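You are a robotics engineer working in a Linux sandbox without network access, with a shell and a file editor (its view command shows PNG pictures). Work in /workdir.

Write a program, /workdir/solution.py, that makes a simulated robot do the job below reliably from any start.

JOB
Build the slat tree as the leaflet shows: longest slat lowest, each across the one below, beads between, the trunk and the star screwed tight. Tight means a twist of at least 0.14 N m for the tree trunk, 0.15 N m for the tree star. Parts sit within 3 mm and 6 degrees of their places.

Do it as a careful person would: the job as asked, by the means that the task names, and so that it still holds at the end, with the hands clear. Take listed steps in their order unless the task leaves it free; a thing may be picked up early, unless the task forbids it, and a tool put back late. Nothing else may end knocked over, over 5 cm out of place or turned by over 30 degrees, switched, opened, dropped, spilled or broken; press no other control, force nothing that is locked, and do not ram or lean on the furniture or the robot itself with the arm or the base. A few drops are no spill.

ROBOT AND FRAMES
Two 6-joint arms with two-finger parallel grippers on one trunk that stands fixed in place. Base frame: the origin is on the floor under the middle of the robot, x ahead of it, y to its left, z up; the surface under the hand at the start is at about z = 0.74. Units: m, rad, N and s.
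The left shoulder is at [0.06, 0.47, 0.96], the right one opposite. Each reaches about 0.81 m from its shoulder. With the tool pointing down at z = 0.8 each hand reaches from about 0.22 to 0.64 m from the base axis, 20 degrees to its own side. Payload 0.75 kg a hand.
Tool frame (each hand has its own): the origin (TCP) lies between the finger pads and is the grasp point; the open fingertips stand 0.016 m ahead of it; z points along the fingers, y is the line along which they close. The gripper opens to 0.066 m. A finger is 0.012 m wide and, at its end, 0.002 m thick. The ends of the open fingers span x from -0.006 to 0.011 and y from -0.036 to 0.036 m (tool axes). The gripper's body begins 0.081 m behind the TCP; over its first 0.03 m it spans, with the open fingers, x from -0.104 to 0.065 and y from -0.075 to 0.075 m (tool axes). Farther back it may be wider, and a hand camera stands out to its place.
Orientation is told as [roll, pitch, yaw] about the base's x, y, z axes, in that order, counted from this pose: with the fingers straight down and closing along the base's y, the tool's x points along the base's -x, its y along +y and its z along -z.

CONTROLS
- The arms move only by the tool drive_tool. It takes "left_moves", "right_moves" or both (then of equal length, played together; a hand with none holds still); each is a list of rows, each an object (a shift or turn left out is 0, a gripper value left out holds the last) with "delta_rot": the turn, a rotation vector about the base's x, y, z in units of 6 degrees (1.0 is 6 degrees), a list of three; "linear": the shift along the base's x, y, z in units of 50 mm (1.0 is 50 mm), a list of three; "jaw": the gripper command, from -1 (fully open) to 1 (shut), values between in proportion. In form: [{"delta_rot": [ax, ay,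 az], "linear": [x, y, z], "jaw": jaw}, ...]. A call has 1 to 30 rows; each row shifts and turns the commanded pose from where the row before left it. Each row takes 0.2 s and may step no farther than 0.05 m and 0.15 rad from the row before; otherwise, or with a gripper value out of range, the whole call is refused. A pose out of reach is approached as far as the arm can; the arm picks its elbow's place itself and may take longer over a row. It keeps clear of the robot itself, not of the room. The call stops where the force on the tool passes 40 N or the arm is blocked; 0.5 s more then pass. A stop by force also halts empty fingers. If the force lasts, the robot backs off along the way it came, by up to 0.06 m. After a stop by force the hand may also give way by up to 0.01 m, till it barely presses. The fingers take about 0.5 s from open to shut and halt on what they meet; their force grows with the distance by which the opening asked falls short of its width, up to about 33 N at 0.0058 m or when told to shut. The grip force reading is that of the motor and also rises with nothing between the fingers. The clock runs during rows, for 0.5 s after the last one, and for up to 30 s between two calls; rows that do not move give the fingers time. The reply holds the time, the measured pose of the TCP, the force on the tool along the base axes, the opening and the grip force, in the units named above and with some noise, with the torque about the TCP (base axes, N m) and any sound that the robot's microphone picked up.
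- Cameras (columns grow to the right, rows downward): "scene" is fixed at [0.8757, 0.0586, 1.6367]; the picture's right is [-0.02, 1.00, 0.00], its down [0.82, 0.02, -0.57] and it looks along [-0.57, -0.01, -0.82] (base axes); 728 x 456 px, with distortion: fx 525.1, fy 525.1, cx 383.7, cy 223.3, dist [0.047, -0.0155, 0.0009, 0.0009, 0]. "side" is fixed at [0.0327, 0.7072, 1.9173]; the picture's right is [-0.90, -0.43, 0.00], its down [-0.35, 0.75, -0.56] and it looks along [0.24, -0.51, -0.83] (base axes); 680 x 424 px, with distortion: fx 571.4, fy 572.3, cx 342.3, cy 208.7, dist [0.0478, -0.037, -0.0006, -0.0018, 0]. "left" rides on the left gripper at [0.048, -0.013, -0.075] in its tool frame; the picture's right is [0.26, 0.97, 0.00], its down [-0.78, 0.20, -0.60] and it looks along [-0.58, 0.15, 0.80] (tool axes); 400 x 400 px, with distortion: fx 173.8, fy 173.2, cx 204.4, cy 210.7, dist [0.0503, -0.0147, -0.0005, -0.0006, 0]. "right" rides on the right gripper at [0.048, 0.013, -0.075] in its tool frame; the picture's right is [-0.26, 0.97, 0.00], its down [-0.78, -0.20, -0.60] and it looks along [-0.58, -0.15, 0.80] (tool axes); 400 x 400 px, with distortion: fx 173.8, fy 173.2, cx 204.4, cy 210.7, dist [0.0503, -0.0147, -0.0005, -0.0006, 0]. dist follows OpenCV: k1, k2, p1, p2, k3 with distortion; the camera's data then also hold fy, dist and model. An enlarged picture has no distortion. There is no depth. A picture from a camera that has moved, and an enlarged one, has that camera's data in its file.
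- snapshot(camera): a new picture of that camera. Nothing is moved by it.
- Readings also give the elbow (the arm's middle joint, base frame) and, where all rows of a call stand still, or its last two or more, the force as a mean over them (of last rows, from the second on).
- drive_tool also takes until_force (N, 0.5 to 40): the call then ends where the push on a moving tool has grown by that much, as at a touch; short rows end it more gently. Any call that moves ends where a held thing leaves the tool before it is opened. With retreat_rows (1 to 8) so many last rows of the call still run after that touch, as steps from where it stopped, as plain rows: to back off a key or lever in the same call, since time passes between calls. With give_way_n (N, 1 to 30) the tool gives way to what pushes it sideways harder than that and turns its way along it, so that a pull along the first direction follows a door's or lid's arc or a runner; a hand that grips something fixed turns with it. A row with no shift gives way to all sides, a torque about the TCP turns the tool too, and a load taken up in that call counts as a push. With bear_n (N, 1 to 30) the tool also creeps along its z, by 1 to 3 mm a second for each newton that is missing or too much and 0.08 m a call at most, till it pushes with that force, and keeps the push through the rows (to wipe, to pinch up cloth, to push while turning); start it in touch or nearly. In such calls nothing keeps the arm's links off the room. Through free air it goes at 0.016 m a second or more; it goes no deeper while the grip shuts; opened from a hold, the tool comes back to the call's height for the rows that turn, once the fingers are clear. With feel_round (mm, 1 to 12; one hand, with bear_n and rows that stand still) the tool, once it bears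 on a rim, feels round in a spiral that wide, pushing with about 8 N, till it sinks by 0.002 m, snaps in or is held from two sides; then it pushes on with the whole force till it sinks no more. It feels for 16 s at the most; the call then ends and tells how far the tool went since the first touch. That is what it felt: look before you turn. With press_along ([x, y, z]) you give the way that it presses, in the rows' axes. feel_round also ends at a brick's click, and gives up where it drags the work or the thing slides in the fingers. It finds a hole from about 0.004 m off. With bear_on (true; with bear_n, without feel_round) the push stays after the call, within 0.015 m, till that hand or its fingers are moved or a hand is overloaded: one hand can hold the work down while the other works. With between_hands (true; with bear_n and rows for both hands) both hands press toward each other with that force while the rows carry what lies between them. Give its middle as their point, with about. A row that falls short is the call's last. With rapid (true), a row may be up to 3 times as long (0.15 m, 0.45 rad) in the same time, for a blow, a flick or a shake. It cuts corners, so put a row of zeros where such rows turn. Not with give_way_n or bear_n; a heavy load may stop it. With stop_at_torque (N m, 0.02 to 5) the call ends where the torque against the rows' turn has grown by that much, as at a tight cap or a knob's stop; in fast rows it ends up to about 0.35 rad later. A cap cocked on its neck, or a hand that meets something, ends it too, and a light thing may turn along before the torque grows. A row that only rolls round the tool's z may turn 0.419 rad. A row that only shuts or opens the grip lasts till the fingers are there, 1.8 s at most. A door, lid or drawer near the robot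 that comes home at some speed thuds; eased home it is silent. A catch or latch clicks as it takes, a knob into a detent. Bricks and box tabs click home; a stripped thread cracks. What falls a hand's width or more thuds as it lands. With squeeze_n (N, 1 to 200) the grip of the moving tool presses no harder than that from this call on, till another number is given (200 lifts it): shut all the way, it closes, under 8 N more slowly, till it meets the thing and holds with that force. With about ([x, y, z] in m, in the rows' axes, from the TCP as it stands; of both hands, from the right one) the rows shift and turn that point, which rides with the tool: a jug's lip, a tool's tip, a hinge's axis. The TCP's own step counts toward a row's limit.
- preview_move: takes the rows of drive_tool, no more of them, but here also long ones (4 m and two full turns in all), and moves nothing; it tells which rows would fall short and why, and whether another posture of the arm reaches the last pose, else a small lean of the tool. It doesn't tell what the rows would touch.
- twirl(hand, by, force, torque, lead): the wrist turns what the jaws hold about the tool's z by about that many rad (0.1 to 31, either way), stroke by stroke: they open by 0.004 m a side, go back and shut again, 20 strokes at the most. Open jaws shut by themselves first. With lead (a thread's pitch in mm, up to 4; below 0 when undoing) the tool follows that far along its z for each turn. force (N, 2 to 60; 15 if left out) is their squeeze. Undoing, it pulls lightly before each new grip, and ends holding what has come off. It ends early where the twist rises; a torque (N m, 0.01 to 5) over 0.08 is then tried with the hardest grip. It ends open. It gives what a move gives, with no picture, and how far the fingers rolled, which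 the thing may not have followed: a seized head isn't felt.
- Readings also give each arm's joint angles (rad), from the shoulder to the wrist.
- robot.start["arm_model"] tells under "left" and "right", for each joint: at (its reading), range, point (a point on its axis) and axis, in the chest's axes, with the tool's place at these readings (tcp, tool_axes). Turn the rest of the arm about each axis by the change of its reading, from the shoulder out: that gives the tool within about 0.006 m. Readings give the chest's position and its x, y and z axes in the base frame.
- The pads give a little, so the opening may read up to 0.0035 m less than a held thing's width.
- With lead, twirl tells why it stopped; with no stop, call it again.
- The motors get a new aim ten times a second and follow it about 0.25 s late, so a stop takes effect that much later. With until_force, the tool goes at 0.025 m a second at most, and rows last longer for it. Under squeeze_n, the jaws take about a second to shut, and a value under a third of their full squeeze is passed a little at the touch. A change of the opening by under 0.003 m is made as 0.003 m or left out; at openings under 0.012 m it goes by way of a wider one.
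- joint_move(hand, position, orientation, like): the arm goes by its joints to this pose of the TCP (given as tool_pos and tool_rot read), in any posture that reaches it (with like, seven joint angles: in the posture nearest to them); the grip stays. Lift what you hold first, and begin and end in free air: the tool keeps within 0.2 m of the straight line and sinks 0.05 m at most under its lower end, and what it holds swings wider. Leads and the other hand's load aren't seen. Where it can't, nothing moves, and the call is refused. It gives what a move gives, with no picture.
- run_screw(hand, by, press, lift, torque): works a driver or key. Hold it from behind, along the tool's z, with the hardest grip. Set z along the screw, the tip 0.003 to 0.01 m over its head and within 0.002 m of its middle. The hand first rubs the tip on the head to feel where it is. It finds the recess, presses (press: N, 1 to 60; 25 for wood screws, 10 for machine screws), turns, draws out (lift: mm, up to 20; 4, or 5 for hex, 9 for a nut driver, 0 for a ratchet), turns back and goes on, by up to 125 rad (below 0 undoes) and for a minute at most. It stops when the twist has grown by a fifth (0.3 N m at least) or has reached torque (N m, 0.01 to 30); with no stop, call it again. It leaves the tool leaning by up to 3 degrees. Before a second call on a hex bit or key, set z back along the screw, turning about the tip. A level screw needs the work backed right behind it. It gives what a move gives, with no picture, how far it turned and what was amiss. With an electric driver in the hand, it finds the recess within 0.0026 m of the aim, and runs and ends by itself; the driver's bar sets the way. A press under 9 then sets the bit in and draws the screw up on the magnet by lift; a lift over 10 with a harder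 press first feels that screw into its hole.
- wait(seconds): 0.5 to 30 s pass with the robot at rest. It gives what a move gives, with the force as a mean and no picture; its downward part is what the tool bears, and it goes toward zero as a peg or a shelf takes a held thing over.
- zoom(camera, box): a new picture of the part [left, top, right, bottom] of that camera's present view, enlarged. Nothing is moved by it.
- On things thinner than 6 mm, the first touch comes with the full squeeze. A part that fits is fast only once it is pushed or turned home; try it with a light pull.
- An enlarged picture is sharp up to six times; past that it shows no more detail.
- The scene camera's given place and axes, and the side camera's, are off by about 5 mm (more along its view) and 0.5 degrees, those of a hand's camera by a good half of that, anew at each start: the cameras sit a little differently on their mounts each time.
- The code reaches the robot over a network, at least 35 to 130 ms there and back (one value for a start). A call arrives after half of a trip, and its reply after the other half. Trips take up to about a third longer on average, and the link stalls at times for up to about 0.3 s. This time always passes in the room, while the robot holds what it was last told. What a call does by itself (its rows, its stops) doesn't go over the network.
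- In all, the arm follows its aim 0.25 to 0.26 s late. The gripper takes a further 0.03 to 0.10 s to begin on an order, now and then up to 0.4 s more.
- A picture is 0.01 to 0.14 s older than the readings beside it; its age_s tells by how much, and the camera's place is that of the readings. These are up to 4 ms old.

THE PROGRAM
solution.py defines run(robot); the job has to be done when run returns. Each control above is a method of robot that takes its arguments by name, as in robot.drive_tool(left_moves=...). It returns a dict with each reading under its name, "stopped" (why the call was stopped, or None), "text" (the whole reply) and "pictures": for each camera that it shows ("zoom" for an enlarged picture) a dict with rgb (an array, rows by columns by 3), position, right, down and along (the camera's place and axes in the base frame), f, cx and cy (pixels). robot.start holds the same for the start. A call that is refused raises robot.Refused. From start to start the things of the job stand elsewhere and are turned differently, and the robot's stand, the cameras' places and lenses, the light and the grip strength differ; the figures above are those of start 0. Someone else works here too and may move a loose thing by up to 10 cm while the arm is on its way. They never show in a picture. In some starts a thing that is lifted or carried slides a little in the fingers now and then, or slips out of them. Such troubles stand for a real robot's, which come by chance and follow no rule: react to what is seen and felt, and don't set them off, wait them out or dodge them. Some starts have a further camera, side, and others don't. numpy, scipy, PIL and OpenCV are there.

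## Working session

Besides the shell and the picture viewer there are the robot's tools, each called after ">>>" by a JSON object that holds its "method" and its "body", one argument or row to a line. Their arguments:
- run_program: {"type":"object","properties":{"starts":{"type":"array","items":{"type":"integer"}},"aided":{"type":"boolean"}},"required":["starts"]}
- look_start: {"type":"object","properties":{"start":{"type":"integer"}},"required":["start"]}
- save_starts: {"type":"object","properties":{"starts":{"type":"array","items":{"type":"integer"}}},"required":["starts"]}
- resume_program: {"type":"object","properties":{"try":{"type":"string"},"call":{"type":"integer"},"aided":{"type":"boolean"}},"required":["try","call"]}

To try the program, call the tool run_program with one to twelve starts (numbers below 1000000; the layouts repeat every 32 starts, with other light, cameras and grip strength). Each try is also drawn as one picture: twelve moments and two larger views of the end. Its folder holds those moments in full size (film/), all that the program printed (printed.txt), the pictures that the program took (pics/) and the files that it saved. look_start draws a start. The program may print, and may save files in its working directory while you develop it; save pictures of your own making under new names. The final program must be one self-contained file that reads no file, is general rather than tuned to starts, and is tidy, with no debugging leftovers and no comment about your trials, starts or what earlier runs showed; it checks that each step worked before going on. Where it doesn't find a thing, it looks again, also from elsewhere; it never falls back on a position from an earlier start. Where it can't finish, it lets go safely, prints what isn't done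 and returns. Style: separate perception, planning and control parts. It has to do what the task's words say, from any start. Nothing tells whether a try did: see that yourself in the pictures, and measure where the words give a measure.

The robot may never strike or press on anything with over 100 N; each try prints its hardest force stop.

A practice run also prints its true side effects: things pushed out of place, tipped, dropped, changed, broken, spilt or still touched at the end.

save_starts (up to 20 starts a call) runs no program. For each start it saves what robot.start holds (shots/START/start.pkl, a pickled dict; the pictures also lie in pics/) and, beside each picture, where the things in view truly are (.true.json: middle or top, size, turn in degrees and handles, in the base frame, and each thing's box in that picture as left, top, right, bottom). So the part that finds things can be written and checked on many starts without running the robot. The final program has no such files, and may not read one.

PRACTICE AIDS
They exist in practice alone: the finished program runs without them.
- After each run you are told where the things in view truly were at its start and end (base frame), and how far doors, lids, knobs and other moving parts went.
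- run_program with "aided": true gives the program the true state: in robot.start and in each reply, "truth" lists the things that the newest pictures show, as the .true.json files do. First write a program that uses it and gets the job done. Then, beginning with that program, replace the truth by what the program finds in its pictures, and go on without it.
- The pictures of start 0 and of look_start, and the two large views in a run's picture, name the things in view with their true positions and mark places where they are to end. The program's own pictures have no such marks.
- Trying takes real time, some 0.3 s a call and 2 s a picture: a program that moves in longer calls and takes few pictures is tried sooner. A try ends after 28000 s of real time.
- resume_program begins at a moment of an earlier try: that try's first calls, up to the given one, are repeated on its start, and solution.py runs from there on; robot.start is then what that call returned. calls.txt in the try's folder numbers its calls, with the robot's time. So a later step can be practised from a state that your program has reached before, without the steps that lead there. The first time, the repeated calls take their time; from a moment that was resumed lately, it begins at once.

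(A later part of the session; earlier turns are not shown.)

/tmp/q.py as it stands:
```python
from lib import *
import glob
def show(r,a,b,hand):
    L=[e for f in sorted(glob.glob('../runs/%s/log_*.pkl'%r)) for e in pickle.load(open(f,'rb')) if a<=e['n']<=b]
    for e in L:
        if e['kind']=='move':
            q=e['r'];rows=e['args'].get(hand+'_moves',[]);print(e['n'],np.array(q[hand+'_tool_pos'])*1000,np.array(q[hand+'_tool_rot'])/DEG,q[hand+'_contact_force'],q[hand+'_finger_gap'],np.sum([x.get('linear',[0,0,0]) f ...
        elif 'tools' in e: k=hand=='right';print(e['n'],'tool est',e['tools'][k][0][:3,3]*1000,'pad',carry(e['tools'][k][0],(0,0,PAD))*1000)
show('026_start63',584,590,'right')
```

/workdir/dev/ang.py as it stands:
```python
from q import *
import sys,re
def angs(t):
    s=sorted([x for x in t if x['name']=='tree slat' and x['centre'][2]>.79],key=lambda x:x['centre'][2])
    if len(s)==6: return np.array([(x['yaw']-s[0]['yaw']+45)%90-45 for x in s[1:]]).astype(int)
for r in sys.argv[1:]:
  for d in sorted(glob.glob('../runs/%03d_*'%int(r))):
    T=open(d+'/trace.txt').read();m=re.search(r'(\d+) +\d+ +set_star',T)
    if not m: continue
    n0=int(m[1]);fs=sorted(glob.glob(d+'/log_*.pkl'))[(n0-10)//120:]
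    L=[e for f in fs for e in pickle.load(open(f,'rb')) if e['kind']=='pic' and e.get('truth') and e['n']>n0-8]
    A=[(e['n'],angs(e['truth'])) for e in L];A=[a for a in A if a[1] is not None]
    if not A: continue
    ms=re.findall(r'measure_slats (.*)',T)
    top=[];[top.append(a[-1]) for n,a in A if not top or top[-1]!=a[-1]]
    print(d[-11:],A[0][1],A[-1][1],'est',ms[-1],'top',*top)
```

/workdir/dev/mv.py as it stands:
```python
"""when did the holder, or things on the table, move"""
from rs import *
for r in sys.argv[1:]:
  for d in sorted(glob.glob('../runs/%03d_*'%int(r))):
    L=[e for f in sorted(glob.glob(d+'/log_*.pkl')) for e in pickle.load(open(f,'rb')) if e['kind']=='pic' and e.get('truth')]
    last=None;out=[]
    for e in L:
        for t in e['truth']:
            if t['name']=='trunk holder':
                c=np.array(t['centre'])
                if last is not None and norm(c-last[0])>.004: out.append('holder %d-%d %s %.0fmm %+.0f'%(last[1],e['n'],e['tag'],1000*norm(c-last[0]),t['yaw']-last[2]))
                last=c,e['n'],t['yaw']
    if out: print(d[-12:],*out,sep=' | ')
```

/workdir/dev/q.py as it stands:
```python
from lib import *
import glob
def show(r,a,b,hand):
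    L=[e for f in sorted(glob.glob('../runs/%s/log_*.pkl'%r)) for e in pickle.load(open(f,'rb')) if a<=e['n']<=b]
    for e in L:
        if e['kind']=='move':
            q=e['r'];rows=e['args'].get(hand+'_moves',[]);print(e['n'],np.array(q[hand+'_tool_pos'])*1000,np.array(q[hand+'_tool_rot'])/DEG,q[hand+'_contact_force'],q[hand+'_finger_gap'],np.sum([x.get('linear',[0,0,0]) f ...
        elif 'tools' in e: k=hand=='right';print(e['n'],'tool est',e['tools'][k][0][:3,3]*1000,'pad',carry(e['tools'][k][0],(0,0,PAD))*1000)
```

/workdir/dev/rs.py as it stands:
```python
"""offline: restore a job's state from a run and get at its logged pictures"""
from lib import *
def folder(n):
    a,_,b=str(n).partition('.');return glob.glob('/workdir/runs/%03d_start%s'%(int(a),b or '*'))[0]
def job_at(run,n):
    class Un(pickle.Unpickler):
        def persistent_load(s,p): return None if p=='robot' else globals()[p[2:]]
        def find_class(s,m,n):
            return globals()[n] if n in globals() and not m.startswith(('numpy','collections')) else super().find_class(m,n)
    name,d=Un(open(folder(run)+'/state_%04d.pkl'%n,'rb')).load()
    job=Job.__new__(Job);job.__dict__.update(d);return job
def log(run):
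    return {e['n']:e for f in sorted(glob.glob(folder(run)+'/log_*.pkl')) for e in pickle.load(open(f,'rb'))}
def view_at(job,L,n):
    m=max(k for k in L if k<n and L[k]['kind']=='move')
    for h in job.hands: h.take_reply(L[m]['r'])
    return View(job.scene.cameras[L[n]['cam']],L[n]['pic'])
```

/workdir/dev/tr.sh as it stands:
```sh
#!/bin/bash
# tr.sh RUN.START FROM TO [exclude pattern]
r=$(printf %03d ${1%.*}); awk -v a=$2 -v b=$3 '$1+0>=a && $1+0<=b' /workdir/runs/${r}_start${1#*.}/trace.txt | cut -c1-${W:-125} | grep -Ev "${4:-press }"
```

```bash
cd /workdir; python dev/ang.py 30 32 33 2>/dev/null || (cd dev; python ang.py 30 32 33); W=200 dev/tr.sh 33.135 820 900
```

```text
 820  1244    !! None ['right hand out of reach, approached as far as the arm can: row 2 (row 2: the arm is stretched; short by 0.003 m and 0.0 rad)']
 820  1244    line_up (False, '[ 2.2  2.8 -2.1]')
 822  1247    !! None ['right hand out of reach, approached as far as the arm can: row 2 (row 2: joint 5 at its end (1 is at the shoulder); short by 0.005 m and 0.0 rad)']
 825  1247    . lez 0.1mm 0.0deg sl8 st7 tr9 0.2s
 825  1247    . scz 0.1mm 0.0deg sl9 sl9 sl9 sl9 sl8 be9 be9 st9 tr9 sl8 0.3s
 825  1247    . riz 0.3mm 0.1deg sl6 sl9 sl9 st8 tr9 0.2s
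 826  1250    !! None ['right hand out of reach, approached as far as the arm can: row 2 (row 2: joint 5 at its end (1 is at the shoulder); short by 0.004 m and 0.0 rad)']
 827  1250    . lez 0.1mm 0.0deg sl9 sl9 be9 st7 tr9 0.2s
 828  1251    !! None ['right hand out of reach, approached as far as the arm can: row 2 (row 2: joint 5 at its end (1 is at the shoulder); short by 0.004 m and 0.0 rad)']
 829  1252    !! None ['right hand out of reach, approached as far as the arm can: row 2 (row 2: joint 5 at its end (1 is at the shoulder); short by 0.004 m and 0.0 rad)']
 830  1253    !! None ['right hand out of reach, approached as far as the arm can: row 2 (row 2: the arm is stretched; short by 0.004 m and 0.0 rad)']
 831  1254    !! None ['right hand out of reach, approached as far as the arm can: row 3 (row 3: joint 5 at its end (1 is at the shoulder); short by 0.004 m and 0.0 rad)']
 831  1254    line_up (False, '[ 8.1  9.8 -2.8]')
 833  1258    !! None ['right hand out of reach, approached as far as the arm can: row 3 (row 3: joint 5 at its end (1 is at the shoulder); short by 0.005 m and 0.0 rad)']
 836  1258    . lez 0.1mm 0.0deg SL3 st7 tr8 0.3s
 836  1258    . scz 0.1mm 0.0deg sl9 sl9 sl9 sl9 sl9 be9 be9 st9 tr9 sl9 0.3s
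 836  1258    . riz 0.2mm 0.1deg sl7 sl9 sl9 st8 tr8 0.2s
 836  1258      again le tr9(42) sl9(93)
 836  1258      again sc TR3(-5) sl9(62) sl9(84) sl9(51) sl7(22) sl6(13) be2(-8) be6(3) sl6(18)
 836  1258      again ri TR4(-8) SL3(-9) sl9(21) sl6(25)
 836  1258      again le sl8(94)
 836  1258      again sc sl9(96)
 836  1258      again ri SL4(10)
 836  1258      REFIT slat65 0.7mm 0.3deg
 837  1262    !! None ['right hand out of reach, approached as far as the arm can: row 2 (row 2: joint 5 at its end (1 is at the shoulder); short by 0.004 m and 0.0 rad)']
 838  1262    . lez 0.0mm 0.0deg sl9 sl7 be9 st8 tr9 0.2s
 839  1263    !! None ['right hand out of reach, approached as far as the arm can: row 2 (row 2: joint 5 at its end (1 is at the shoulder); short by 0.004 m and 0.0 rad)']
 840  1264    !! None ['right hand out of reach, approached as far as the arm can: row 2 (row 2: joint 5 at its end (1 is at the shoulder); short by 0.004 m and 0.0 rad)']
 841  1265    !! None ['right hand out of reach, approached as far as the arm can: row 2 (row 2: joint 5 at its end (1 is at the shoulder); short by 0.003 m and 0.0 rad)']
 842  1266    !! None ['right hand out of reach, approached as far as the arm can: row 2 (row 2: the arm is stretched; short by 0.005 m and 0.0 rad)']
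 843  1267    !! None ['right hand out of reach, approached as far as the arm can: row 2 (row 2: the arm is stretched; short by 0.003 m and 0.0 rad)']
 844  1268    !! None ['right hand out of reach, approached as far as the arm can: row 2 (row 2: joint 5 at its end (1 is at the shoulder); short by 0.003 m and 0.0 rad)']
 844  1268    line_up (False, '[ 8.1 11.1 -1.4]')
 846  1272    !! None ['right hand out of reach, approached as far as the arm can: row 3 (row 3: joint 5 at its end (1 is at the shoulder); short by 0.005 m and 0.0 rad)']
 849  1272    . lez 0.1mm 0.0deg sl9 st7 tr9 0.2s
 849  1272    . scz 0.0mm 0.0deg sl9 sl9 sl9 sl9 sl9 be9 be9 st9 tr9 sl9 0.3s
 849  1272    . riz 0.1mm 0.0deg SL4 sl9 sl9 st7 tr8 0.5s
 849  1272      again ri sl7(50)
 849  1272      again le sl9(163)
 849  1272      again sc sl9(108)
 849  1272      REFIT slat65 0.6mm 0.5deg
 850  1274    !! None ['right hand out of reach, approached as far as the arm can: row 2 (row 2: joint 5 at its end (1 is at the shoulder); short by 0.004 m and 0.0 rad)']
 851  1274    . lez 0.0mm 0.0deg sl9 sl9 be9 st8 tr9 0.2s
 852  1276    !! None ['right hand out of reach, approached as far as the arm can: row 2 (row 2: joint 5 at its end (1 is at the shoulder); short by 0.005 m and 0.0 rad)']
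 853  1277    !! None ['right hand out of reach, approached as far as the arm can: row 2 (row 2: joint 5 at its end (1 is at the shoulder); short by 0.003 m and 0.0 rad)']
 854  1278    !! None ['right hand out of reach, approached as far as the arm can: row 2 (row 2: joint 5 at its end (1 is at the shoulder); short by 0.004 m and 0.0 rad)']
 855  1279    !! None ['right hand out of reach, approached as far as the arm can: row 2 (row 2: joint 5 at its end (1 is at the shoulder); short by 0.003 m and 0.0 rad)']
 856  1280    !! None ['right hand out of reach, approached as far as the arm can: row 2 (row 2: joint 5 at its end (1 is at the shoulder); short by 0.004 m and 0.0 rad)']
 857  1281    !! None ['right hand out of reach, approached as far as the arm can: row 2 (row 2: joint 5 at its end (1 is at the shoulder); short by 0.005 m and 0.0 rad)']
 857  1281    line_up (False, '[ 8.3 10.5 -3. ]')
 859  1285    !! None ['right hand out of reach, approached as far as the arm can: row 2 (row 2: joint 5 at its end (1 is at the shoulder); short by 0.004 m and 0.0 rad)']
 862  1285    . lez 0.0mm 0.0deg sl9 st7 tr9 0.2s
 862  1285    . scz 0.0mm 0.0deg sl9 sl9 sl9 sl9 sl9 be9 be9 st9 tr9 sl9 0.3s
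 862  1285    . riz 0.1mm 0.1deg sl7 sl9 sl9 st8 tr8 0.2s
 863  1287    !! None ['right hand out of reach, approached as far as the arm can: row 2 (row 2: joint 5 at its end (1 is at the shoulder); short by 0.004 m and 0.0 rad)']
 864  1287    . lez 0.0mm 0.0deg sl9 sl9 be9 st8 tr9 0.2s
 865  1288    !! None ['right hand out of reach, approached as far as the arm can: row 2 (row 2: joint 5 at its end (1 is at the shoulder); short by 0.005 m and 0.0 rad)']
 866  1289    !! None ['right hand out of reach, approached as far as the arm can: row 2 (row 2: joint 5 at its end (1 is at the shoulder); short by 0.003 m and 0.0 rad)']
 867  1290    !! None ['right hand out of reach, approached as far as the arm can: row 2 (row 2: joint 5 at its end (1 is at the shoulder); short by 0.005 m and 0.0 rad)']
 868  1291    !! None ['right hand out of reach, approached as far as the arm can: row 2 (row 2: joint 5 at its end (1 is at the shoulder); short by 0.004 m and 0.0 rad)']
 868  1291    line_up (False, '[11.5 14.2 -3.5]')
 868  1291    SETBACK the star does not go over its pin
 868  1291  recover 1
 869  1294   put_aside right
 872  1306   look_again
 874  1311    locate_tree
 876  1311     . scz 0.1mm 0.0deg ho9 ba9 sl9 sl9 sl9 sl9 sl9 be7 st9 tr8 sl9 0.4s
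 876  1311     . siz 0.0mm 0.0deg ho9 ba8 sl9 sl9 sl9 tr9 sl9 0.3s
 876  1311     . scz 0.0mm 0.0deg ho9 ba9 sl9 sl9 sl9 sl9 sl9 be7 st9 tr8 sl9 0.4s
 876  1311     . siz 0.0mm 0.0deg ho9 ba9 sl9 sl9 sl9 tr9 sl9 0.3s
 876  1311    inspect_top
 878  1311    . sc 0.0mm 0.0deg ho9 ba9 sl9 sl8 sl9 sl9 sl9 st8 tr8 sl9 0.6s
 878  1311    . si 0.0mm 0.0deg ho9 ba9 sl9 sl9 sl8 sl9 0.2s
 879  1311    . scz 0.0mm 0.0deg ho9 ba8 sl9 sl9 sl9 sl9 sl9 be8 st9 tr8 sl9 0.4s
 880  1311    . scz 0.0mm 0.0deg ho9 ba9 sl9 sl9 sl9 sl9 sl9 be8 st9 tr8 sl9 0.5s
 881  1311    . scz 0.0mm 0.0deg ho9 ba9 sl9 be7 st9 tr8 sl9 0.2s
 882  1311    . scz 0.0mm 0.0deg ho9 ba9 st9 tr9 sl9 0.1s
 882  1311    = holder(3,4) base(3,4) slat165(3,2) slat65(3,3) slat115(3,4) slat90(3,3) slat140(3,3) bead(3,4) bead(3,4) bead(3,4) bead(3,4) bead(3,4) star(3,4) trunk(3,3) slat190(3,2)
 882  1311  set_star
 882  1311   put_aside right
 882  1311    set_down right
 884  1311     . scz 0.0mm 0.0deg ho9 ba8 sl9 st9 tr7 sl9 0.2s
 884  1311     . siz 0.0mm 0.0deg ho9 ba9 sl9 tr9 sl9 0.3s
 887  1324     . ri 0.7mm 0.2deg ho9 st9 sl9 0.2s
 891  1326     . lez 0.1mm 0.1deg ho8 st8 0.2s
 891  1326     . riz 0.1mm 0.0deg ho7 st8 0.1s
 891  1326     . scz 0.1mm 0.0deg ho9 ba9 st8 sl7 0.1s
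 899  1338     . ri 0.7mm 0.1deg ho9 st9 sl9 0.2s
 900  1342   pick G(right star lean0 off0 c0.30)
```

```bash
cd /workdir; cd dev; python mv.py 33; for d in ../runs/033_start*; do echo $d $(grep -c " recover" $d/trace.txt) $(grep -c SETBACK $d/trace.txt) $(tail -1 $d/calls.txt | cut -c1-30); done
```

```text
../runs/033_start134 0 0 849 1354.5 s zoom
../runs/033_start135 2 2 1030 1576.8 s zoom
../runs/033_start136 3 1 887 1414.7 s zoom
../runs/033_start137 0 0 918 1501.6 s zoom
../runs/033_start138 0 0 885 1414.2 s zoom
../runs/033_start139 2 2 878 1412.5 s zoom
../runs/033_start140 0 0 812 1323.0 s zoom
../runs/033_start141 0 0 881 1375.5 s zoom
../runs/033_start142 3 2 931 1456.0 s zoom
../runs/033_start143 0 0 876 1416.8 s zoom
../runs/033_start144 8 8 387 649.8 s drive_tool
../runs/033_start145 0 0 877 1439.4 s zoom
```

```bash
cd /workdir; cat dev/ang.py; cat dev/mv.py; W=200 dev/tr.sh 33.135 780 822 "^ *[0-9]+ +[0-9]+ +\. "; W=200 dev/tr.sh 33.135 900 960 "^ *[0-9]+ +[0-9]+ +\. " | head -40
```

```text
from q import *
import sys,re
def angs(t):
    s=sorted([x for x in t if x['name']=='tree slat' and x['centre'][2]>.79],key=lambda x:x['centre'][2])
    if len(s)==6: return np.array([(x['yaw']-s[0]['yaw']+45)%90-45 for x in s[1:]]).astype(int)
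for r in sys.argv[1:]:
  for d in sorted(glob.glob('../runs/%03d_*'%int(r))):
    T=open(d+'/trace.txt').read();m=re.search(r'(\d+) +\d+ +set_star',T)
    if not m: continue
    n0=int(m[1]);fs=sorted(glob.glob(d+'/log_*.pkl'))[(n0-10)//120:]
    L=[e for f in fs for e in pickle.load(open(f,'rb')) if e['kind']=='pic' and e.get('truth') and e['n']>n0-8]
    A=[(e['n'],angs(e['truth'])) for e in L];A=[a for a in A if a[1] is not None]
    if not A: continue
    ms=re.findall(r'measure_slats (.*)',T)
    top=[];[top.append(a[-1]) for n,a in A if not top or top[-1]!=a[-1]]
    print(d[-11:],A[0][1],A[-1][1],'est',ms[-1],'top',*top)
"""when did the holder, or things on the table, move"""
from rs import *
for r in sys.argv[1:]:
  for d in sorted(glob.glob('../runs/%03d_*'%int(r))):
    L=[e for f in sorted(glob.glob(d+'/log_*.pkl')) for e in pickle.load(open(f,'rb')) if e['kind']=='pic' and e.get('truth')]
    last=None;out=[]
    for e in L:
        for t in e['truth']:
            if t['name']=='trunk holder':
                c=np.array(t['centre'])
                if last is not None and norm(c-last[0])>.004: out.append('holder %d-%d %s %.0fmm %+.0f'%(last[1],e['n'],e['tag'],1000*norm(c-last[0]),t['yaw']-last[2]))
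                last=c,e['n'],t['yaw']
    if out: print(d[-12:],*out,sep=' | ')
 782  1198   holds (True, 0.023)
 788  1200   measure_slats [-1.3 -1.   0.7 -0.8  0.5]
 788  1200  check_slats
 792  1200   measure_slats [-1.3 -1.1  0.9 -0.8  0.3]
 792  1200  set_star
 792  1200   pick G(right star lean0 off0 c0.00)
 801  1219    holds (True, 0.0115)
 804  1221    = ('gap 11.5', 'in hand', '[-1.9 -0.  -2. ]', '[-0.3 -0.2  0.4]')
 804  1221   thread right trunk 0.0025
 806  1228      again ri ST2(-23)
 806  1228      again ri st8(31)
 806  1228      REFIT star 11.5mm 10.4deg
 807  1228      again ri sl7(11)
 807  1228      again ri ST5(7)
 807  1228      again ri st7(40)
 807  1228      REFIT star 2.6mm 6.1deg
 809  1235    !! None ['right hand out of reach, approached as far as the arm can: row 2 (row 2: the arm is stretched; short by 0.003 m and 0.0 rad)']
 810  1236    !! None ['right hand out of reach, approached as far as the arm can: row 3 (row 3: the arm is stretched; short by 0.004 m and 0.0 rad)']
 811  1237    !! None ['right hand out of reach, approached as far as the arm can: row 2 (row 2: the arm is stretched; short by 0.003 m and 0.0 rad)']
 815  1239    !! None ['right hand out of reach, approached as far as the arm can: row 2 (row 2: the arm is stretched; short by 0.004 m and 0.0 rad)']
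 817  1241    !! None ['right hand out of reach, approached as far as the arm can: row 3 (row 3: the arm is stretched; short by 0.004 m and 0.0 rad)']
 818  1242    !! None ['right hand out of reach, approached as far as the arm can: row 2 (row 2: the arm is stretched; short by 0.004 m and 0.0 rad)']
 819  1243    !! None ['right hand out of reach, approached as far as the arm can: row 2 (row 2: the arm is stretched; short by 0.003 m and 0.0 rad)']
 820  1244    !! None ['right hand out of reach, approached as far as the arm can: row 2 (row 2: the arm is stretched; short by 0.003 m and 0.0 rad)']
 820  1244    line_up (False, '[ 2.2  2.8 -2.1]')
 822  1247    !! None ['right hand out of reach, approached as far as the arm can: row 2 (row 2: joint 5 at its end (1 is at the shoulder); short by 0.005 m and 0.0 rad)']
 900  1342   pick G(right star lean0 off0 c0.30)
 909  1354    holds (True, 0.0115)
 912  1356    = ('gap 11.5', 'in hand', '[ 0.9 -0.2 -0.3]', '[-0.1 -0.3 -0.1]')
 912  1356   thread right trunk 0.0025
 925  1377    line_up (True, '[ 0.5 -0.1 -4.9]')
 926  1378    press right [ 0.5 -0.1 -2.8] lag [ 0.4 -0.5 -0.4] z 953.5
 927  1379    press right [ 0.4 -0.6 -2.5] lag [ 0.5 -1.3 -1.1] z 951.8
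 928  1381    press right [ 0.  -0.8 -2.3] lag [ 1.  -1.   0.6] z 947.7
 929  1382    press right [ 0.   0.  -3.5] lag [ 0.9 -1.1  1. ] z 943.8
 931  1382      again ri sl6(10)
 931  1382      again le sl9(98)
 931  1382    enter (True, '[-0.1  0.1 -7.1]')
 932  1385    press right [-0. -0. -3.] lag [ 1.2 -0.6 -2.1] z 943.9
 933  1386    press right [-0. -0. -3.] lag [ 1.4 -0.1 -5.2] z 944.0
 934  1387    press right [-0. -0. -3.] lag [ 1.1 -0.4 -8. ] z 943.9
 934  1387   hold_down left base -1.26 0.977
 942  1402    press left [ -1.1   3.4 -12. ] lag [-1.4  5.4 -9.8] z 781.2
 943  1405    press left [ -1.1   3.4 -12. ] lag [ -5.1  10.1 -21.5] z 781.0
 947  1416   roll 4.94 False 0.06 q6 2.50
 948  1418   stroke (False, 0.02, 'q6 2.51', 'z 179.0')
 948  1418  screw_star
 948  1418   regrip G(right star lean0 off0 c0.00) base 3.14
 951  1422    roll -3.14 False -0.06 q6 -0.63
 954  1425    holds (True, 0.0115)
 955  1427   press right [  0.   0. -10.] lag [ 0.1  0.3 -9.9] z 987.7
 956  1434   roll 3.05 False 0.04 q6 2.41
 957  1435   stroke (False, -0.01, 'q6 2.41', 'z 177.6')
 957  1435   regrip G(right star lean0 off0 c0.00) base 3.14
 959  1436      again ri BA5(5) sl9(65) sl9(16) sl9(35) sl9(19) st8(53) sl9(71)
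 960  1441    roll -3.14 False -0.02 q6 -0.74
```

```bash
cd /workdir; cat src/42_plan.py; sed -n 60,150p src/10_geometry.py
```

```text
# ======================================================================================
# Planning, 2: grasps, stances and places
# ======================================================================================

HOVER = 35 * MM
PRESS_GAP, PRESSING_TIPS = 14 * MM, (8 * MM, 0, FINGERTIP)
ANY_YAW = np.arange(24) * 15 * DEG
LEANS = np.array([0, 15, -15, 25, -25, 35, -35, 43, 50]) * DEG
# The hand's opening, the part's width in it, and the heights of the fingertips and of the part's top.
HOLDS = {'slat': (42 * MM, SLAT_WIDTH, 2 * MM, SLAT_HEIGHT),
         'bead': (38 * MM, 2 * BEAD_RADIUS, 2 * MM, BEAD_HEIGHT),
         'base': (30 * MM, 7.7 * MM, BASE_HEIGHT + 2 * MM, STUD_TOP),
         'trunk': (30 * MM, 2 * ROD_RADIUS, TRUNK_HEIGHT - 46 * MM, TRUNK_HEIGHT),
         'star': (42 * MM, STAR_THICKNESS, 29 * MM, STAR_HEIGHT)}
# Out at the end of the reach a flat part may be taken askew (turn, roll): the fingers set it straight.
SKEWS = {'slat': [(s * a, t * b) for a, b in ((0, 7), (0, 11), (0, 15), (10, 0), (10, 7), (14, 11)) for s in (-1, 1) for t in (-1, 1)],
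         'star': [(s * a, t * b) for a, b in ((14, 0), (28, 0), (28, 6), (36, 8)) for s in (-1, 1) for t in (-1, 1)]}
# Where on its axis a lying part is pinched, and its width there.
GIRDLES = {'bead': (BEAD_HEIGHT / 2, 2 * BEAD_RADIUS), 'trunk': (100 * MM, 2 * ROD_RADIUS), 'star': (47.6 * MM, 53 * MM)}
BACK_TO_TCP = frame((0, 0, -PAD))


def pinch_rise(lean):
    """How far the pinch lies above the lowest corner of the fingertips."""
    return (FINGERTIP - PAD) * np.cos(lean) + 7 * MM * abs(np.sin(lean))


class Grasp:
    """A hand's pose at an upright part, and the part's pose in the hand once that is shut."""

    def __init__(self, hand, thing, yaw, lean, offset=0.0, skew=0.0, roll=0.0):
        self.hand, self.thing, self.style, self.roll = hand, thing, (hand.name, lean, offset), roll
        self.opening, self.width, tips, top = HOLDS[thing.kind]
        self.hover = top - tips + HOVER
        if roll and thing.kind == 'slat':       # the upper fingertip must still reach down the slat's side
            self.opening, tips = self.width + 10 * MM + 40 * MM * abs(skew), 0.7 * MM
        pinch = np.array([offset, 0, tips + pinch_rise(lean)])
        self.grip = inverse(frame(pinch, tool_axes(0, lean)) @ BACK_TO_TCP)
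        self.local = frame(turn_z(yaw) @ pinch + UP * self.opening / 2 * abs(np.sin(roll)),
                           turn_z(skew) @ turn_x(roll) @ tool_axes(yaw, lean)) @ BACK_TO_TCP
        self.cost = 0.5 * abs(lean) + 12 * abs(offset) + 3 * abs(skew) + 6 * abs(roll)

    def pose(self, rise=0.0):
        return shifted(self.thing.pose() @ self.local, rise * UP)

    def approach(self):
        return [self.pose(rise) for rise in np.linspace(self.hover, 0, 2 + int(self.hover / (25 * MM)))]


class SideGrasp(Grasp):
    """A grasp of a lying part. The fingers lean toward its underside, which for a bead may be either end."""

    def __init__(self, hand, thing, lean, flipped):
        self.hand, self.thing, self.style, self.roll, self.cost = hand, thing, (hand.name, lean, 0.0), 0.0, 0.0
        height, self.width = GIRDLES[thing.kind]
        self.opening, self.hover = min(self.width + 20 * MM, FULL_GAP), 55 * MM
        pose = thing.pose() @ (frame((0, 0, BEAD_HEIGHT), turn_x(np.pi)) if flipped else np.eye(4))
        pinch, yaw = carry(pose, (0, 0, height)), np.arctan2(-pose[1, 2], -pose[0, 2])
        pinch[2] = max(pinch[2], TABLE_Z + 1.5 * MM + pinch_rise(lean))
        tool = frame(pinch, tool_axes(yaw + np.pi * (lean < 0), lean)) @ BACK_TO_TCP
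        self.local, self.grip = inverse(thing.pose()) @ tool, inverse(tool) @ pose


class Rake(Grasp):
    """A corner of the shut fingertips in the hole of a part that lies too near the deck, leaning away from that."""

    WAY = np.array([75 * MM, 0, 0])

    def __init__(self, hand, thing, turned, lean):
        self.hand, self.thing, self.style, self.cost = hand, thing, (hand.name, lean, 0.0), abs(turned) + abs(abs(lean) - 43 * DEG)
        self.opening, self.hover = 0.0, 45 * MM
        axes, half = tool_axes(turned + np.pi * (lean > 0), lean), HOLDS[thing.kind][3] / 2
        top = thing.above(half) + (BEAD_RADIUS if thing.lying() else half) * UP
        self.local = inverse(thing.pose()) @ frame(top - axes @ (np.sign(lean) * 6 * MM, 0, FINGERTIP), axes)

    def pose(self, rise=0.0):
        return shifted(super().pose(rise), (0.8 * rise, 0, 0))


class Target:
    """Where a load has to come down: on a point, with one of some headings, and how deep from there."""

    def __init__(self, point, yaws=ANY_YAW, depth=0.0, spared=(), upright=False, screwed=False, tilt=np.eye(3)):
        self.point, self.yaws, self.depth, self.spared, self.tilt = point, yaws, depth, spared, tilt
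        self.upright, self.screwed = upright, screwed      # to be held from above; to be turned clockwise then
        self.offset = np.zeros(3)

    def pose(self, yaw, rise=0.0):
        return frame(self.point() + self.offset + rise * UP, turn_z(yaw) @ self.tilt)

    def sunk(self, load):
        return self.point()[2] - load.place()[2]


def press_pose(base, yaw, lean):
    """Both fingertips on the base's top, near the rim."""
    axes = tool_axes(yaw, lean)
    return frame(base.above(BASE_HEIGHT) - 38 * MM * level(yaw) - axes @ PRESSING_TIPS, axes)


def press_approach(base, yaw, lean):
    pose = press_pose(base, yaw, lean)
    return [shifted(pose, MM * (up * UP - back * level(yaw))) for up, back in ((35, 55), (14, 10), (7, 2), (2, 0))]


def collar_pose(base, yaw, lean, back=0.0):
    return frame(base.above(BASE_HEIGHT + 20 * MM), tool_axes(yaw, lean)) @ frame((0, 0, -back))


class Planner:
    def __init__(self, scene):
        self.scene, self.hands = scene, scene.world.hands
        self.work_spot, self.parkings = None, {}
        self.tried = Counter()      # things and their styles of grasp, so that a repeat may differ

    def lowering(self, hand, thing, grip, target, start=None):
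        """The cost, the heading and the depth of the best way down to a target with a load."""
        if target.upright and slant(grip) > 8 * DEG:
            return np.inf, None, None
        space = Space(self.scene, Body(hand, HOLDS[thing.kind][1], thing, grip), target.spared)
        rises = np.r_[HOVER, HOVER / 2, -np.linspace(0, target.depth, int(np.ceil(target.depth / (10 * MM))) + 1)]
        options, best = [], (np.inf, None, None)
        for yaw in target.yaws:
            q = hand.joints_for(target.pose(yaw, HOVER) @ inverse(grip))
            if start is not None and target.screwed and slant(grip) < 8 * DEG:
                options.append((strain(q), abs(q[5] + 2.4), yaw))
            else:
                options.append((strain(q), 0 if start is None else 0.4 * np.abs(q - start)[3:].max(), yaw))
        for least, detour, yaw in sorted(options, key=lambda option: option[0] + option[1]):
            if least + detour >= best[0]:
                break
            costs = space.costs([target.pose(yaw, rise) @ inverse(grip) for rise in rises])
            if len(costs) >= min(len(rises), 6):
                depth = -rises[len(costs) - 1]
                cost = max(costs[:3]) + detour + 15 * max(0.0, target.depth - depth - 45 * MM)
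                best = min(best, (cost, yaw, depth), key=lambda option: option[0])
        return best

    def grasps(self, thing, hands):
        if thing.lying():
            return [SideGrasp(hand, thing, lean, flipped) for hand in hands for lean in np.r_[LEANS, -DEG, 56 * DEG]
                    for flipped in {False, thing.kind == 'bead'}]
        flat = thing.kind in SKEWS
        offsets = [d for d in np.array([0, 20, -20, 38, -38]) * MM if abs(d) <= max(0, thing.length / 2 - 35 * MM)]
        skews = np.array([(0, 0)] + sorted(set(SKEWS.get(thing.kind, [])))) * DEG
        return [Grasp(hand, thing, yaw, lean, offset, *skew) for hand in hands for lean in LEANS
                for yaw in ((0, np.pi) if flat else ANY_YAW) for offset in offsets for skew in skews]

    def best_grasp(self, options, use=lambda grasp: 0.0, spared=(), rivals=None):
        """The cheapest of some grasps, counting the cost of what is to be done with it; or None."""
        ranked = sorted(((grasp.cost + strain(grasp.hand.joints_for(grasp.pose())), grasp) for grasp in options),
                        key=lambda option: option[0])
        best, best_cost, uses, spaces = None, np.inf, {}, {}
        for least, grasp in ranked:
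            if least >= best_cost:
                break
            if least + uses.get(grasp.style, 0) >= best_cost:
                continue
            key = grasp.hand, grasp.opening
            if key not in spaces:
                spaces[key] = Space(self.scene, Body(*key), (grasp.thing, *spared), rivals)
            cost = grasp.cost + spaces[key].cost(grasp.approach())
            if cost < best_cost:
                if grasp.style not in uses:
                    uses[grasp.style] = use(grasp)
                if cost + uses[grasp.style] < best_cost:
                    best, best_cost = grasp, cost + uses[grasp.style]
        return best

    def grasp_for(self, thing, target, hands):
        """A grasp that serves the target, else one by which the part can be laid where another does."""
        options = self.grasps(thing, [hand for hand in self.hands if not hand.load()])
        for grasp in options:
            grasp.cost += 0.3 * self.tried[thing, grasp.style]
        direct = target and self.best_grasp([grasp for grasp in options if grasp.hand in hands],
                                            lambda grasp: self.lowering(grasp.hand, thing, grasp.grip, target)[0])
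        return direct or self.best_grasp(
            options, lambda grasp: 0 if self.resting_place(grasp.hand, thing, grasp.grip, target, hands) else np.inf)

    def squaring(self, slat, angle, tree):
        """A grasp of a threaded slat that turns it about the trunk by an angle as the fingers shut."""
        options = [Grasp(hand, slat, yaw, lean, offset) for hand in self.hands for yaw in (0, np.pi) for lean in LEANS
                   for offset in np.array([0, 15, -15, 28, -28, 42, -42, 56, -56]) * MM if abs(offset) < slat.length / 2 - 16 * MM]
        for grasp in options:
            grasp.local = frame(axes=turn_z(angle)) @ grasp.local
            grasp.hover = max(grasp.hover, TRUNK_HEIGHT - slat.local[2, 3] + 20 * MM)
        return self.best_grasp(options, spared=[thing for thing in tree if thing.place()[2] < slat.place()[2]])

    def raking(self, thing):
        options = [Rake(hand, thing, turned * DEG, lean * DEG) for hand in self.hands if not hand.load()
                   for turned in (0, 12, -12) for lean in (30, 37, 43, 50, -30, -37, -43, -50)]
        return self.best_grasp(options, lambda rake: Space(self.scene, Body(rake.hand, rake.opening), [thing]).cost(
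            [shifted(rake.pose(), share * Rake.WAY) for share in (0.5, 1)]))

    def free_places(self, thing):
        """Poses on the table, amid the kit's other parts and clear of them, of the work and of strange things."""
        marks, own = self.scene.marks(), balls_of(thing.kind, thing.length)
        low, high = np.maximum(marks.min(0), (0.27, -1)), marks.max(0)
        others = np.vstack([other.balls() for other in self.scene.world.things if other is not thing]
                           + [np.r_[self.work_spot, TABLE_Z, 0.085], self.scene.clutter])
        for x in np.arange(low[0], high[0], 0.02):
            for y in np.arange(low[1], high[1], 0.02):
                for yaw in ANY_YAW[::2]:
                    balls = carry_balls(resting((x, y), yaw), own)
                    places = balls[:, :2]
                    if (cdist(places, others[:, :2]) - balls[:, 3:] - others[:, 3]).min() < 18 * MM:
                        continue
                    if (places >= low).all() and (places <= high).all() and (places[:, 0] < far_side(marks, places[:, 1])).all():
                        yield resting((x, y), yaw)

    def resting_place(self, hand, thing, grip, target=None, hands=()):
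        """A target on the table for a load, from where a grasp serves the true target; or None.

        A bead that is held from the side may be set on its rim, from where it tips upright.
        """
        seconds = [Grasp(other, thing, 0, lean) for other in hands for lean in LEANS] if target else []
        seconds = [(grasp.cost + self.lowering(grasp.hand, thing, grasp.grip, target)[0], grasp) for grasp in seconds]
        seconds = sorted((option for option in seconds if option[0] < np.inf), key=lambda option: option[0])[:3]
        steepest = 56 * DEG if grip[0, 2] < 0 else 35 * DEG
        tipping = np.clip(slant(grip) - steepest + 10 * DEG, 0, 35 * DEG) if thing.kind == 'bead' and slant(grip) > steepest else 0
        tilt, options = turn(tipping * unit(np.cross(UP, grip[2, :3]))), []
        for pose in self.free_places(thing):
            cost = strain(hand.joints_for(pose @ frame(axes=tilt) @ inverse(grip))) + 2 * norm(pose[:2, 3] - thing.place()[:2])
            cost += 10 * max(0.0, 0.16 - norm(pose[:2, 3] - self.work_spot))
            if cost < np.inf and not target:
                options.append((cost, pose, None, None))
            for use, grasp in seconds if cost < np.inf else []:
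                for yaw in (0, np.pi) if thing.kind in SKEWS else ANY_YAW[::3]:
                    again = pose @ frame(axes=turn_z(yaw)) @ grasp.local
                    options.append((cost + use + strain(grasp.hand.joints_for(again)), pose, grasp, again))
        for cost, pose, grasp, again in sorted(options, key=lambda option: option[0])[:300]:
            place = Target((pose[:3, 3] + 9 * MM * np.sin(tipping) * UP).copy, [heading(pose)], tilt=tilt)
            if cost < np.inf and self.lowering(hand, thing, grip, place)[0] < np.inf and (
                    grasp is None or Space(self.scene, Body(grasp.hand, grasp.opening), [thing]).cost(
                        [shifted(again, grasp.hover * UP), again]) < 1.5):
                return place
        return None

    def choose_work_spot(self, base):
        """Where both hands reach the tree's top, on the table and with room around it."""
        left, right = self.hands
        others = [(thing, thing.balls()) for thing in self.scene.world.things if thing is not base]
        front = max(0.32, self.scene.marks()[:, 0].min() + 0.018)

        def cost(spot):
            point = np.r_[spot, TABLE_Z]
            total = 200 * max(0, right.distance(point) - 0.515) + 8 * max(0, left.distance(point) - 0.57)
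            total += 20 * max(0, 0.47 - right.distance(point)) + 6 * max(0, 0.34 - spot[0])
            for thing, balls in others:
                room = (np.linalg.norm(balls[:, :2] - spot, axis=1) - balls[:, 3]).min() - BASE_RADIUS
                if thing.kind in ('bead', 'slat'):
                    total += 0.6 * (room < 12 * MM) + 5 * np.clip(50 * MM - room, 0, 40 * MM)
                else:
                    total += 30 * max(0, (30 if thing.kind == 'holder' else 75) * MM - room)
            return total + 0.3 * (norm(spot - base.place()[:2]) > 1 * MM)

        spots = [np.array([x, y]) for x in front + np.arange(0, 0.09, 0.01) for y in np.arange(-0.14, 0.05, 0.01)]
        self.work_spot = min(spots + [base.place()[:2]], key=cost)

    def tree_balls(self):
        """The room that the tree will take."""
        foot = np.r_[self.work_spot, TABLE_Z]
        return np.vstack([carry_balls(frame(foot), balls_of('base', 0)), np.c_[foot + rings([(0.07, 0.075)], 14), np.full(14, 0.022)],
                          [np.r_[foot + z * UP, radius] for z, radius in ((0.11, 0.06), (0.15, 0.045), (0.19, 0.03))]])

    def in_the_way(self):
        """The beads and slats that lie where the base is to stand, or that the tree would bar from the hands."""
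        def barred(thing):
            balls = thing.balls()
            room = (np.linalg.norm(balls[:, :2] - self.work_spot, axis=1) - balls[:, 3]).min() - BASE_RADIUS
            return room < 10 * MM or (room < 0.12 and not self.best_grasp(self.grasps(thing, self.hands), rivals=self.tree_balls()))

        return [thing for thing in self.scene.world.things if thing.kind in ('bead', 'slat') and thing.parent is None and barred(thing)]

    def presses(self, hand, base):
        """Costs, headings and leans with which a hand can hold the base down, the best first."""
        space, azimuth = Space(self.scene, Body(hand, PRESS_GAP), [base]), hand.azimuth(base.place())
        options = [(space.cost(press_approach(base, azimuth + turned, lean)) + 4 * lean + abs(turned), azimuth + turned, lean)
                   for turned in np.arange(-48, 49, 4) * DEG for lean in (56 * DEG, 61 * DEG)]
        return sorted(option for option in options if option[0] < np.inf)

    def first_heading(self, hand, base, slat, tip):
        """A heading of the lowest slat that lets a hand thread both ways and later reach the base between them."""
        grips = [inverse(Grasp(hand, slat, yaw, lean).local) for lean in LEANS for yaw in (0, np.pi)]

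        def threading(yaw):
            return min([4] + [strain(hand.joints_for(frame(tip + HOVER * UP, turn_z(yaw)) @ inverse(grip))) for grip in grips])

        options = [(cost + 8 * abs(off) + threading(yaw + off + 45 * DEG) + threading(yaw + off - 45 * DEG), yaw + off)
                   for cost, yaw, _ in self.presses(hand, base) for off in (-3 * DEG, 0, 3 * DEG)]
        return min(options, default=(0, hand.azimuth(tip)))[1] + 45 * DEG

    def collar_stroke(self, hand, base, trunk, rivals):
        """Heading, lean and sweep of a clockwise stroke on the trunk's collar, or None."""
        space = Space(self.scene, Body(hand, 42 * MM), [base, trunk], rivals)
        best = np.inf, None
        for lean in np.array([56, 52, -48]) * DEG:
            for sweep in np.array([36, 24]) * DEG:
                for yaw in hand.azimuth(base.place()) + np.arange(-40, 100, 8) * DEG + (lean < 0) * np.pi:
                    poses = [collar_pose(base, yaw, lean, back) for back in (0.07, 0.035, 0)]
                    poses += [collar_pose(base, yaw - share * sweep, lean) for share in (0.33, 0.67, 1)]
                    poses += [collar_pose(base, yaw - sweep, lean, back) for back in (0.035, 0.07)]
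                    cost = space.cost(poses) - 2 * sweep + 0.5 * (lean < 0)
                    if cost < best[0]:
                        best = cost, (yaw, lean, sweep)
        return best[1]

    def parking(self, hand):
        """A pose high over the table's edge that hides little from the fixed cameras."""
        table = np.stack(np.meshgrid(np.arange(0.22, 0.62, 0.03), np.arange(-0.3, 0.34, 0.03), [TABLE_Z]), -1).reshape(-1, 3)

        def hiding(pose):
            balls, total = Body(hand, FULL_GAP).balls(hand.joints_for(pose)), 0.0
            for name in self.scene.fixed:
                gaps, along = ray_gaps(self.scene.cameras[name].given[:3, 3], table, balls[:, :3])
                total += ((gaps < balls[:, 3] + 10 * MM) & (along < 1)).any(1).mean() * (1 if name == 'scene' else 0.3)
            return total

        if hand not in self.parkings:
            places = np.array([(0.22, 0.27, 1.03), (0.17, 0.2, 1.03), (0.3, 0.3, 1.12), (0.36, 0.45, 1.02)]) * (1, hand.side, 1)
            poses = [frame(place, tool_axes(hand.azimuth(place), 0)) for place in places]
            self.parkings[hand] = poses[np.argmin([hiding(pose) + 0.03 * (k > 0) for k, pose in enumerate(poses)])]
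        return self.parkings[hand]

    def standby(self, hand, point, rivals):
        """A pose that faces the point and keeps well clear of the other arm's balls."""
        space = Space(self.scene, Body.of(hand) if hand.load() else Body(hand, FULL_GAP), rivals=rivals, travelling=True)
        for distance in (0.24, 0.29, 0.35):
            for turned in np.array([25, 45, 5]) * DEG:
                yaw = hand.azimuth(point) - hand.side * turned
                pose = frame(np.r_[point[:2], 0.96] - distance * level(yaw), tool_axes(yaw, 12 * DEG))
                q = hand.joints_for(pose)
                if strain(q) < np.inf and space.gaps(q).min() > 30 * MM:
                    return pose
        return self.parking(hand)

    def is_free(self, hand, pose):
        q = hand.joints_for(pose)
        return strain(q) < np.inf and Space.for_travel(self.scene, hand).gaps(q).min() > 12 * MM

    def viewpoints(self, hand):
        """Poses that show the table from many sides and so tell the arm's errors apart."""
        return [frame((x, y * hand.side, z), tool_axes(-yaw * hand.side * DEG, 0)) for x, y, z, yaw in (
            (0.33, 0.25, 1.0, -50), (0.36, 0.3, 0.93, 0), (0.35, 0.13, 0.98, 50), (0.3, 0.1, 0.9, 115))]
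    return np.array([[np.cos(a), -np.sin(a), 0], [np.sin(a), np.cos(a), 0], [0, 0, 1]])


def frame(place=(0, 0, 0), axes=None):
    pose = np.eye(4)
    pose[:3, 3] = place
    if axes is not None:
        pose[:3, :3] = axes
    return pose


def inverse(pose):
    return frame(-pose[:3, :3].T @ pose[:3, 3], pose[:3, :3].T)


def carry(pose, points):
    return np.asarray(points, float) @ pose[:3, :3].T + pose[:3, 3]


def shifted(pose, shift):
    return frame(pose[:3, 3] + shift, pose[:3, :3])


def heading(pose):
    """Direction of the pose's x axis seen from above."""
    return float(np.arctan2(pose[1, 0], pose[0, 0]))


def slant(pose):
    """Angle between the pose's z axis and the vertical."""
    return float(np.arccos(min(1.0, abs(pose[2, 2]))))


def adjoint(pose):
    """Takes a twist (shift, turn) in the pose's own axes to one about the base's origin."""
    axes = pose[:3, :3]
    return np.block([[axes, np.cross(pose[:3, 3], axes.T).T], [np.zeros((3, 3)), axes]])


def tool_axes(yaw, lean):
    """Tool axes whose fingers point down and, by the lean, forward along the yaw."""
    return turn_z(yaw) @ turn_y(-lean) @ POINTING_DOWN


class Chain:
    """One arm as azimuth, shoulder, elbow, forearm roll, wrist pitch and wrist roll."""

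    TO_TOOL = np.array([[0.0, 0, 1], [0, 1, 0], [-1, 0, 0]])

    def __init__(self, model, chest):
        points = carry(chest, model['point'])
        self.shoulder = points[1]
        self.upper = norm(points[3] - points[1])
        self.fore = norm(points[5] - points[3])
        self.hand = norm(carry(chest, model['tcp']) - points[5])

    def links(self, q):
        """Places of the elbow and the wrist, the six joint axes and the tool's pose."""
        a = turn_z(q[0]) @ turn_y(q[1])
        b = a @ turn_y(q[2])
        c = b @ turn_x(q[3]) @ turn_y(q[4])
        elbow = self.shoulder + self.upper * a[:, 0]
        wrist = elbow + self.fore * b[:, 0]
        axes = np.array([UP, a[:, 1], a[:, 1], b[:, 0], c[:, 1], c[:, 0]])
        return elbow, wrist, axes, frame(wrist + self.hand * c[:, 0], c @ turn_x(q[5]) @ self.TO_TOOL)

    def pose(self, q):
        return self.links(q)[3]

    def twists(self, q):
        elbow, wrist, axes, _ = self.links(q)
        points = np.array([self.shoulder, self.shoulder, elbow, wrist, wrist, wrist])
        return np.vstack([np.cross(points, axes).T, axes.T])

    def wrist(self, pose):
        return pose[:3, 3] - self.hand * pose[:3, 2]

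    def stretch(self, pose):
        return norm(self.wrist(pose) - self.shoulder)

    def joints(self, pose):
        d = self.wrist(pose) - self.shoulder
        span, a, b = norm(d), self.upper, self.fore
        azimuth = np.arctan2(d[1], d[0])
        rise = np.arctan2(d[2], np.hypot(d[0], d[1])) + np.arccos(min(1, (a * a + span ** 2 - b * b) / (2 * a * span)))
        bend = np.pi - np.arccos(max(-1, (a * a + b * b - span ** 2) / (2 * a * b)))
        m = (turn_z(azimuth) @ turn_y(bend - rise)).T @ pose[:3, :3] @ self.TO_TOOL.T
        return np.array([azimuth, -rise, bend, np.arctan2(m[1, 0], -m[2, 0]),
                         np.arccos(np.clip(m[0, 0], -1, 1)), np.arctan2(m[0, 1], m[0, 2])])
```

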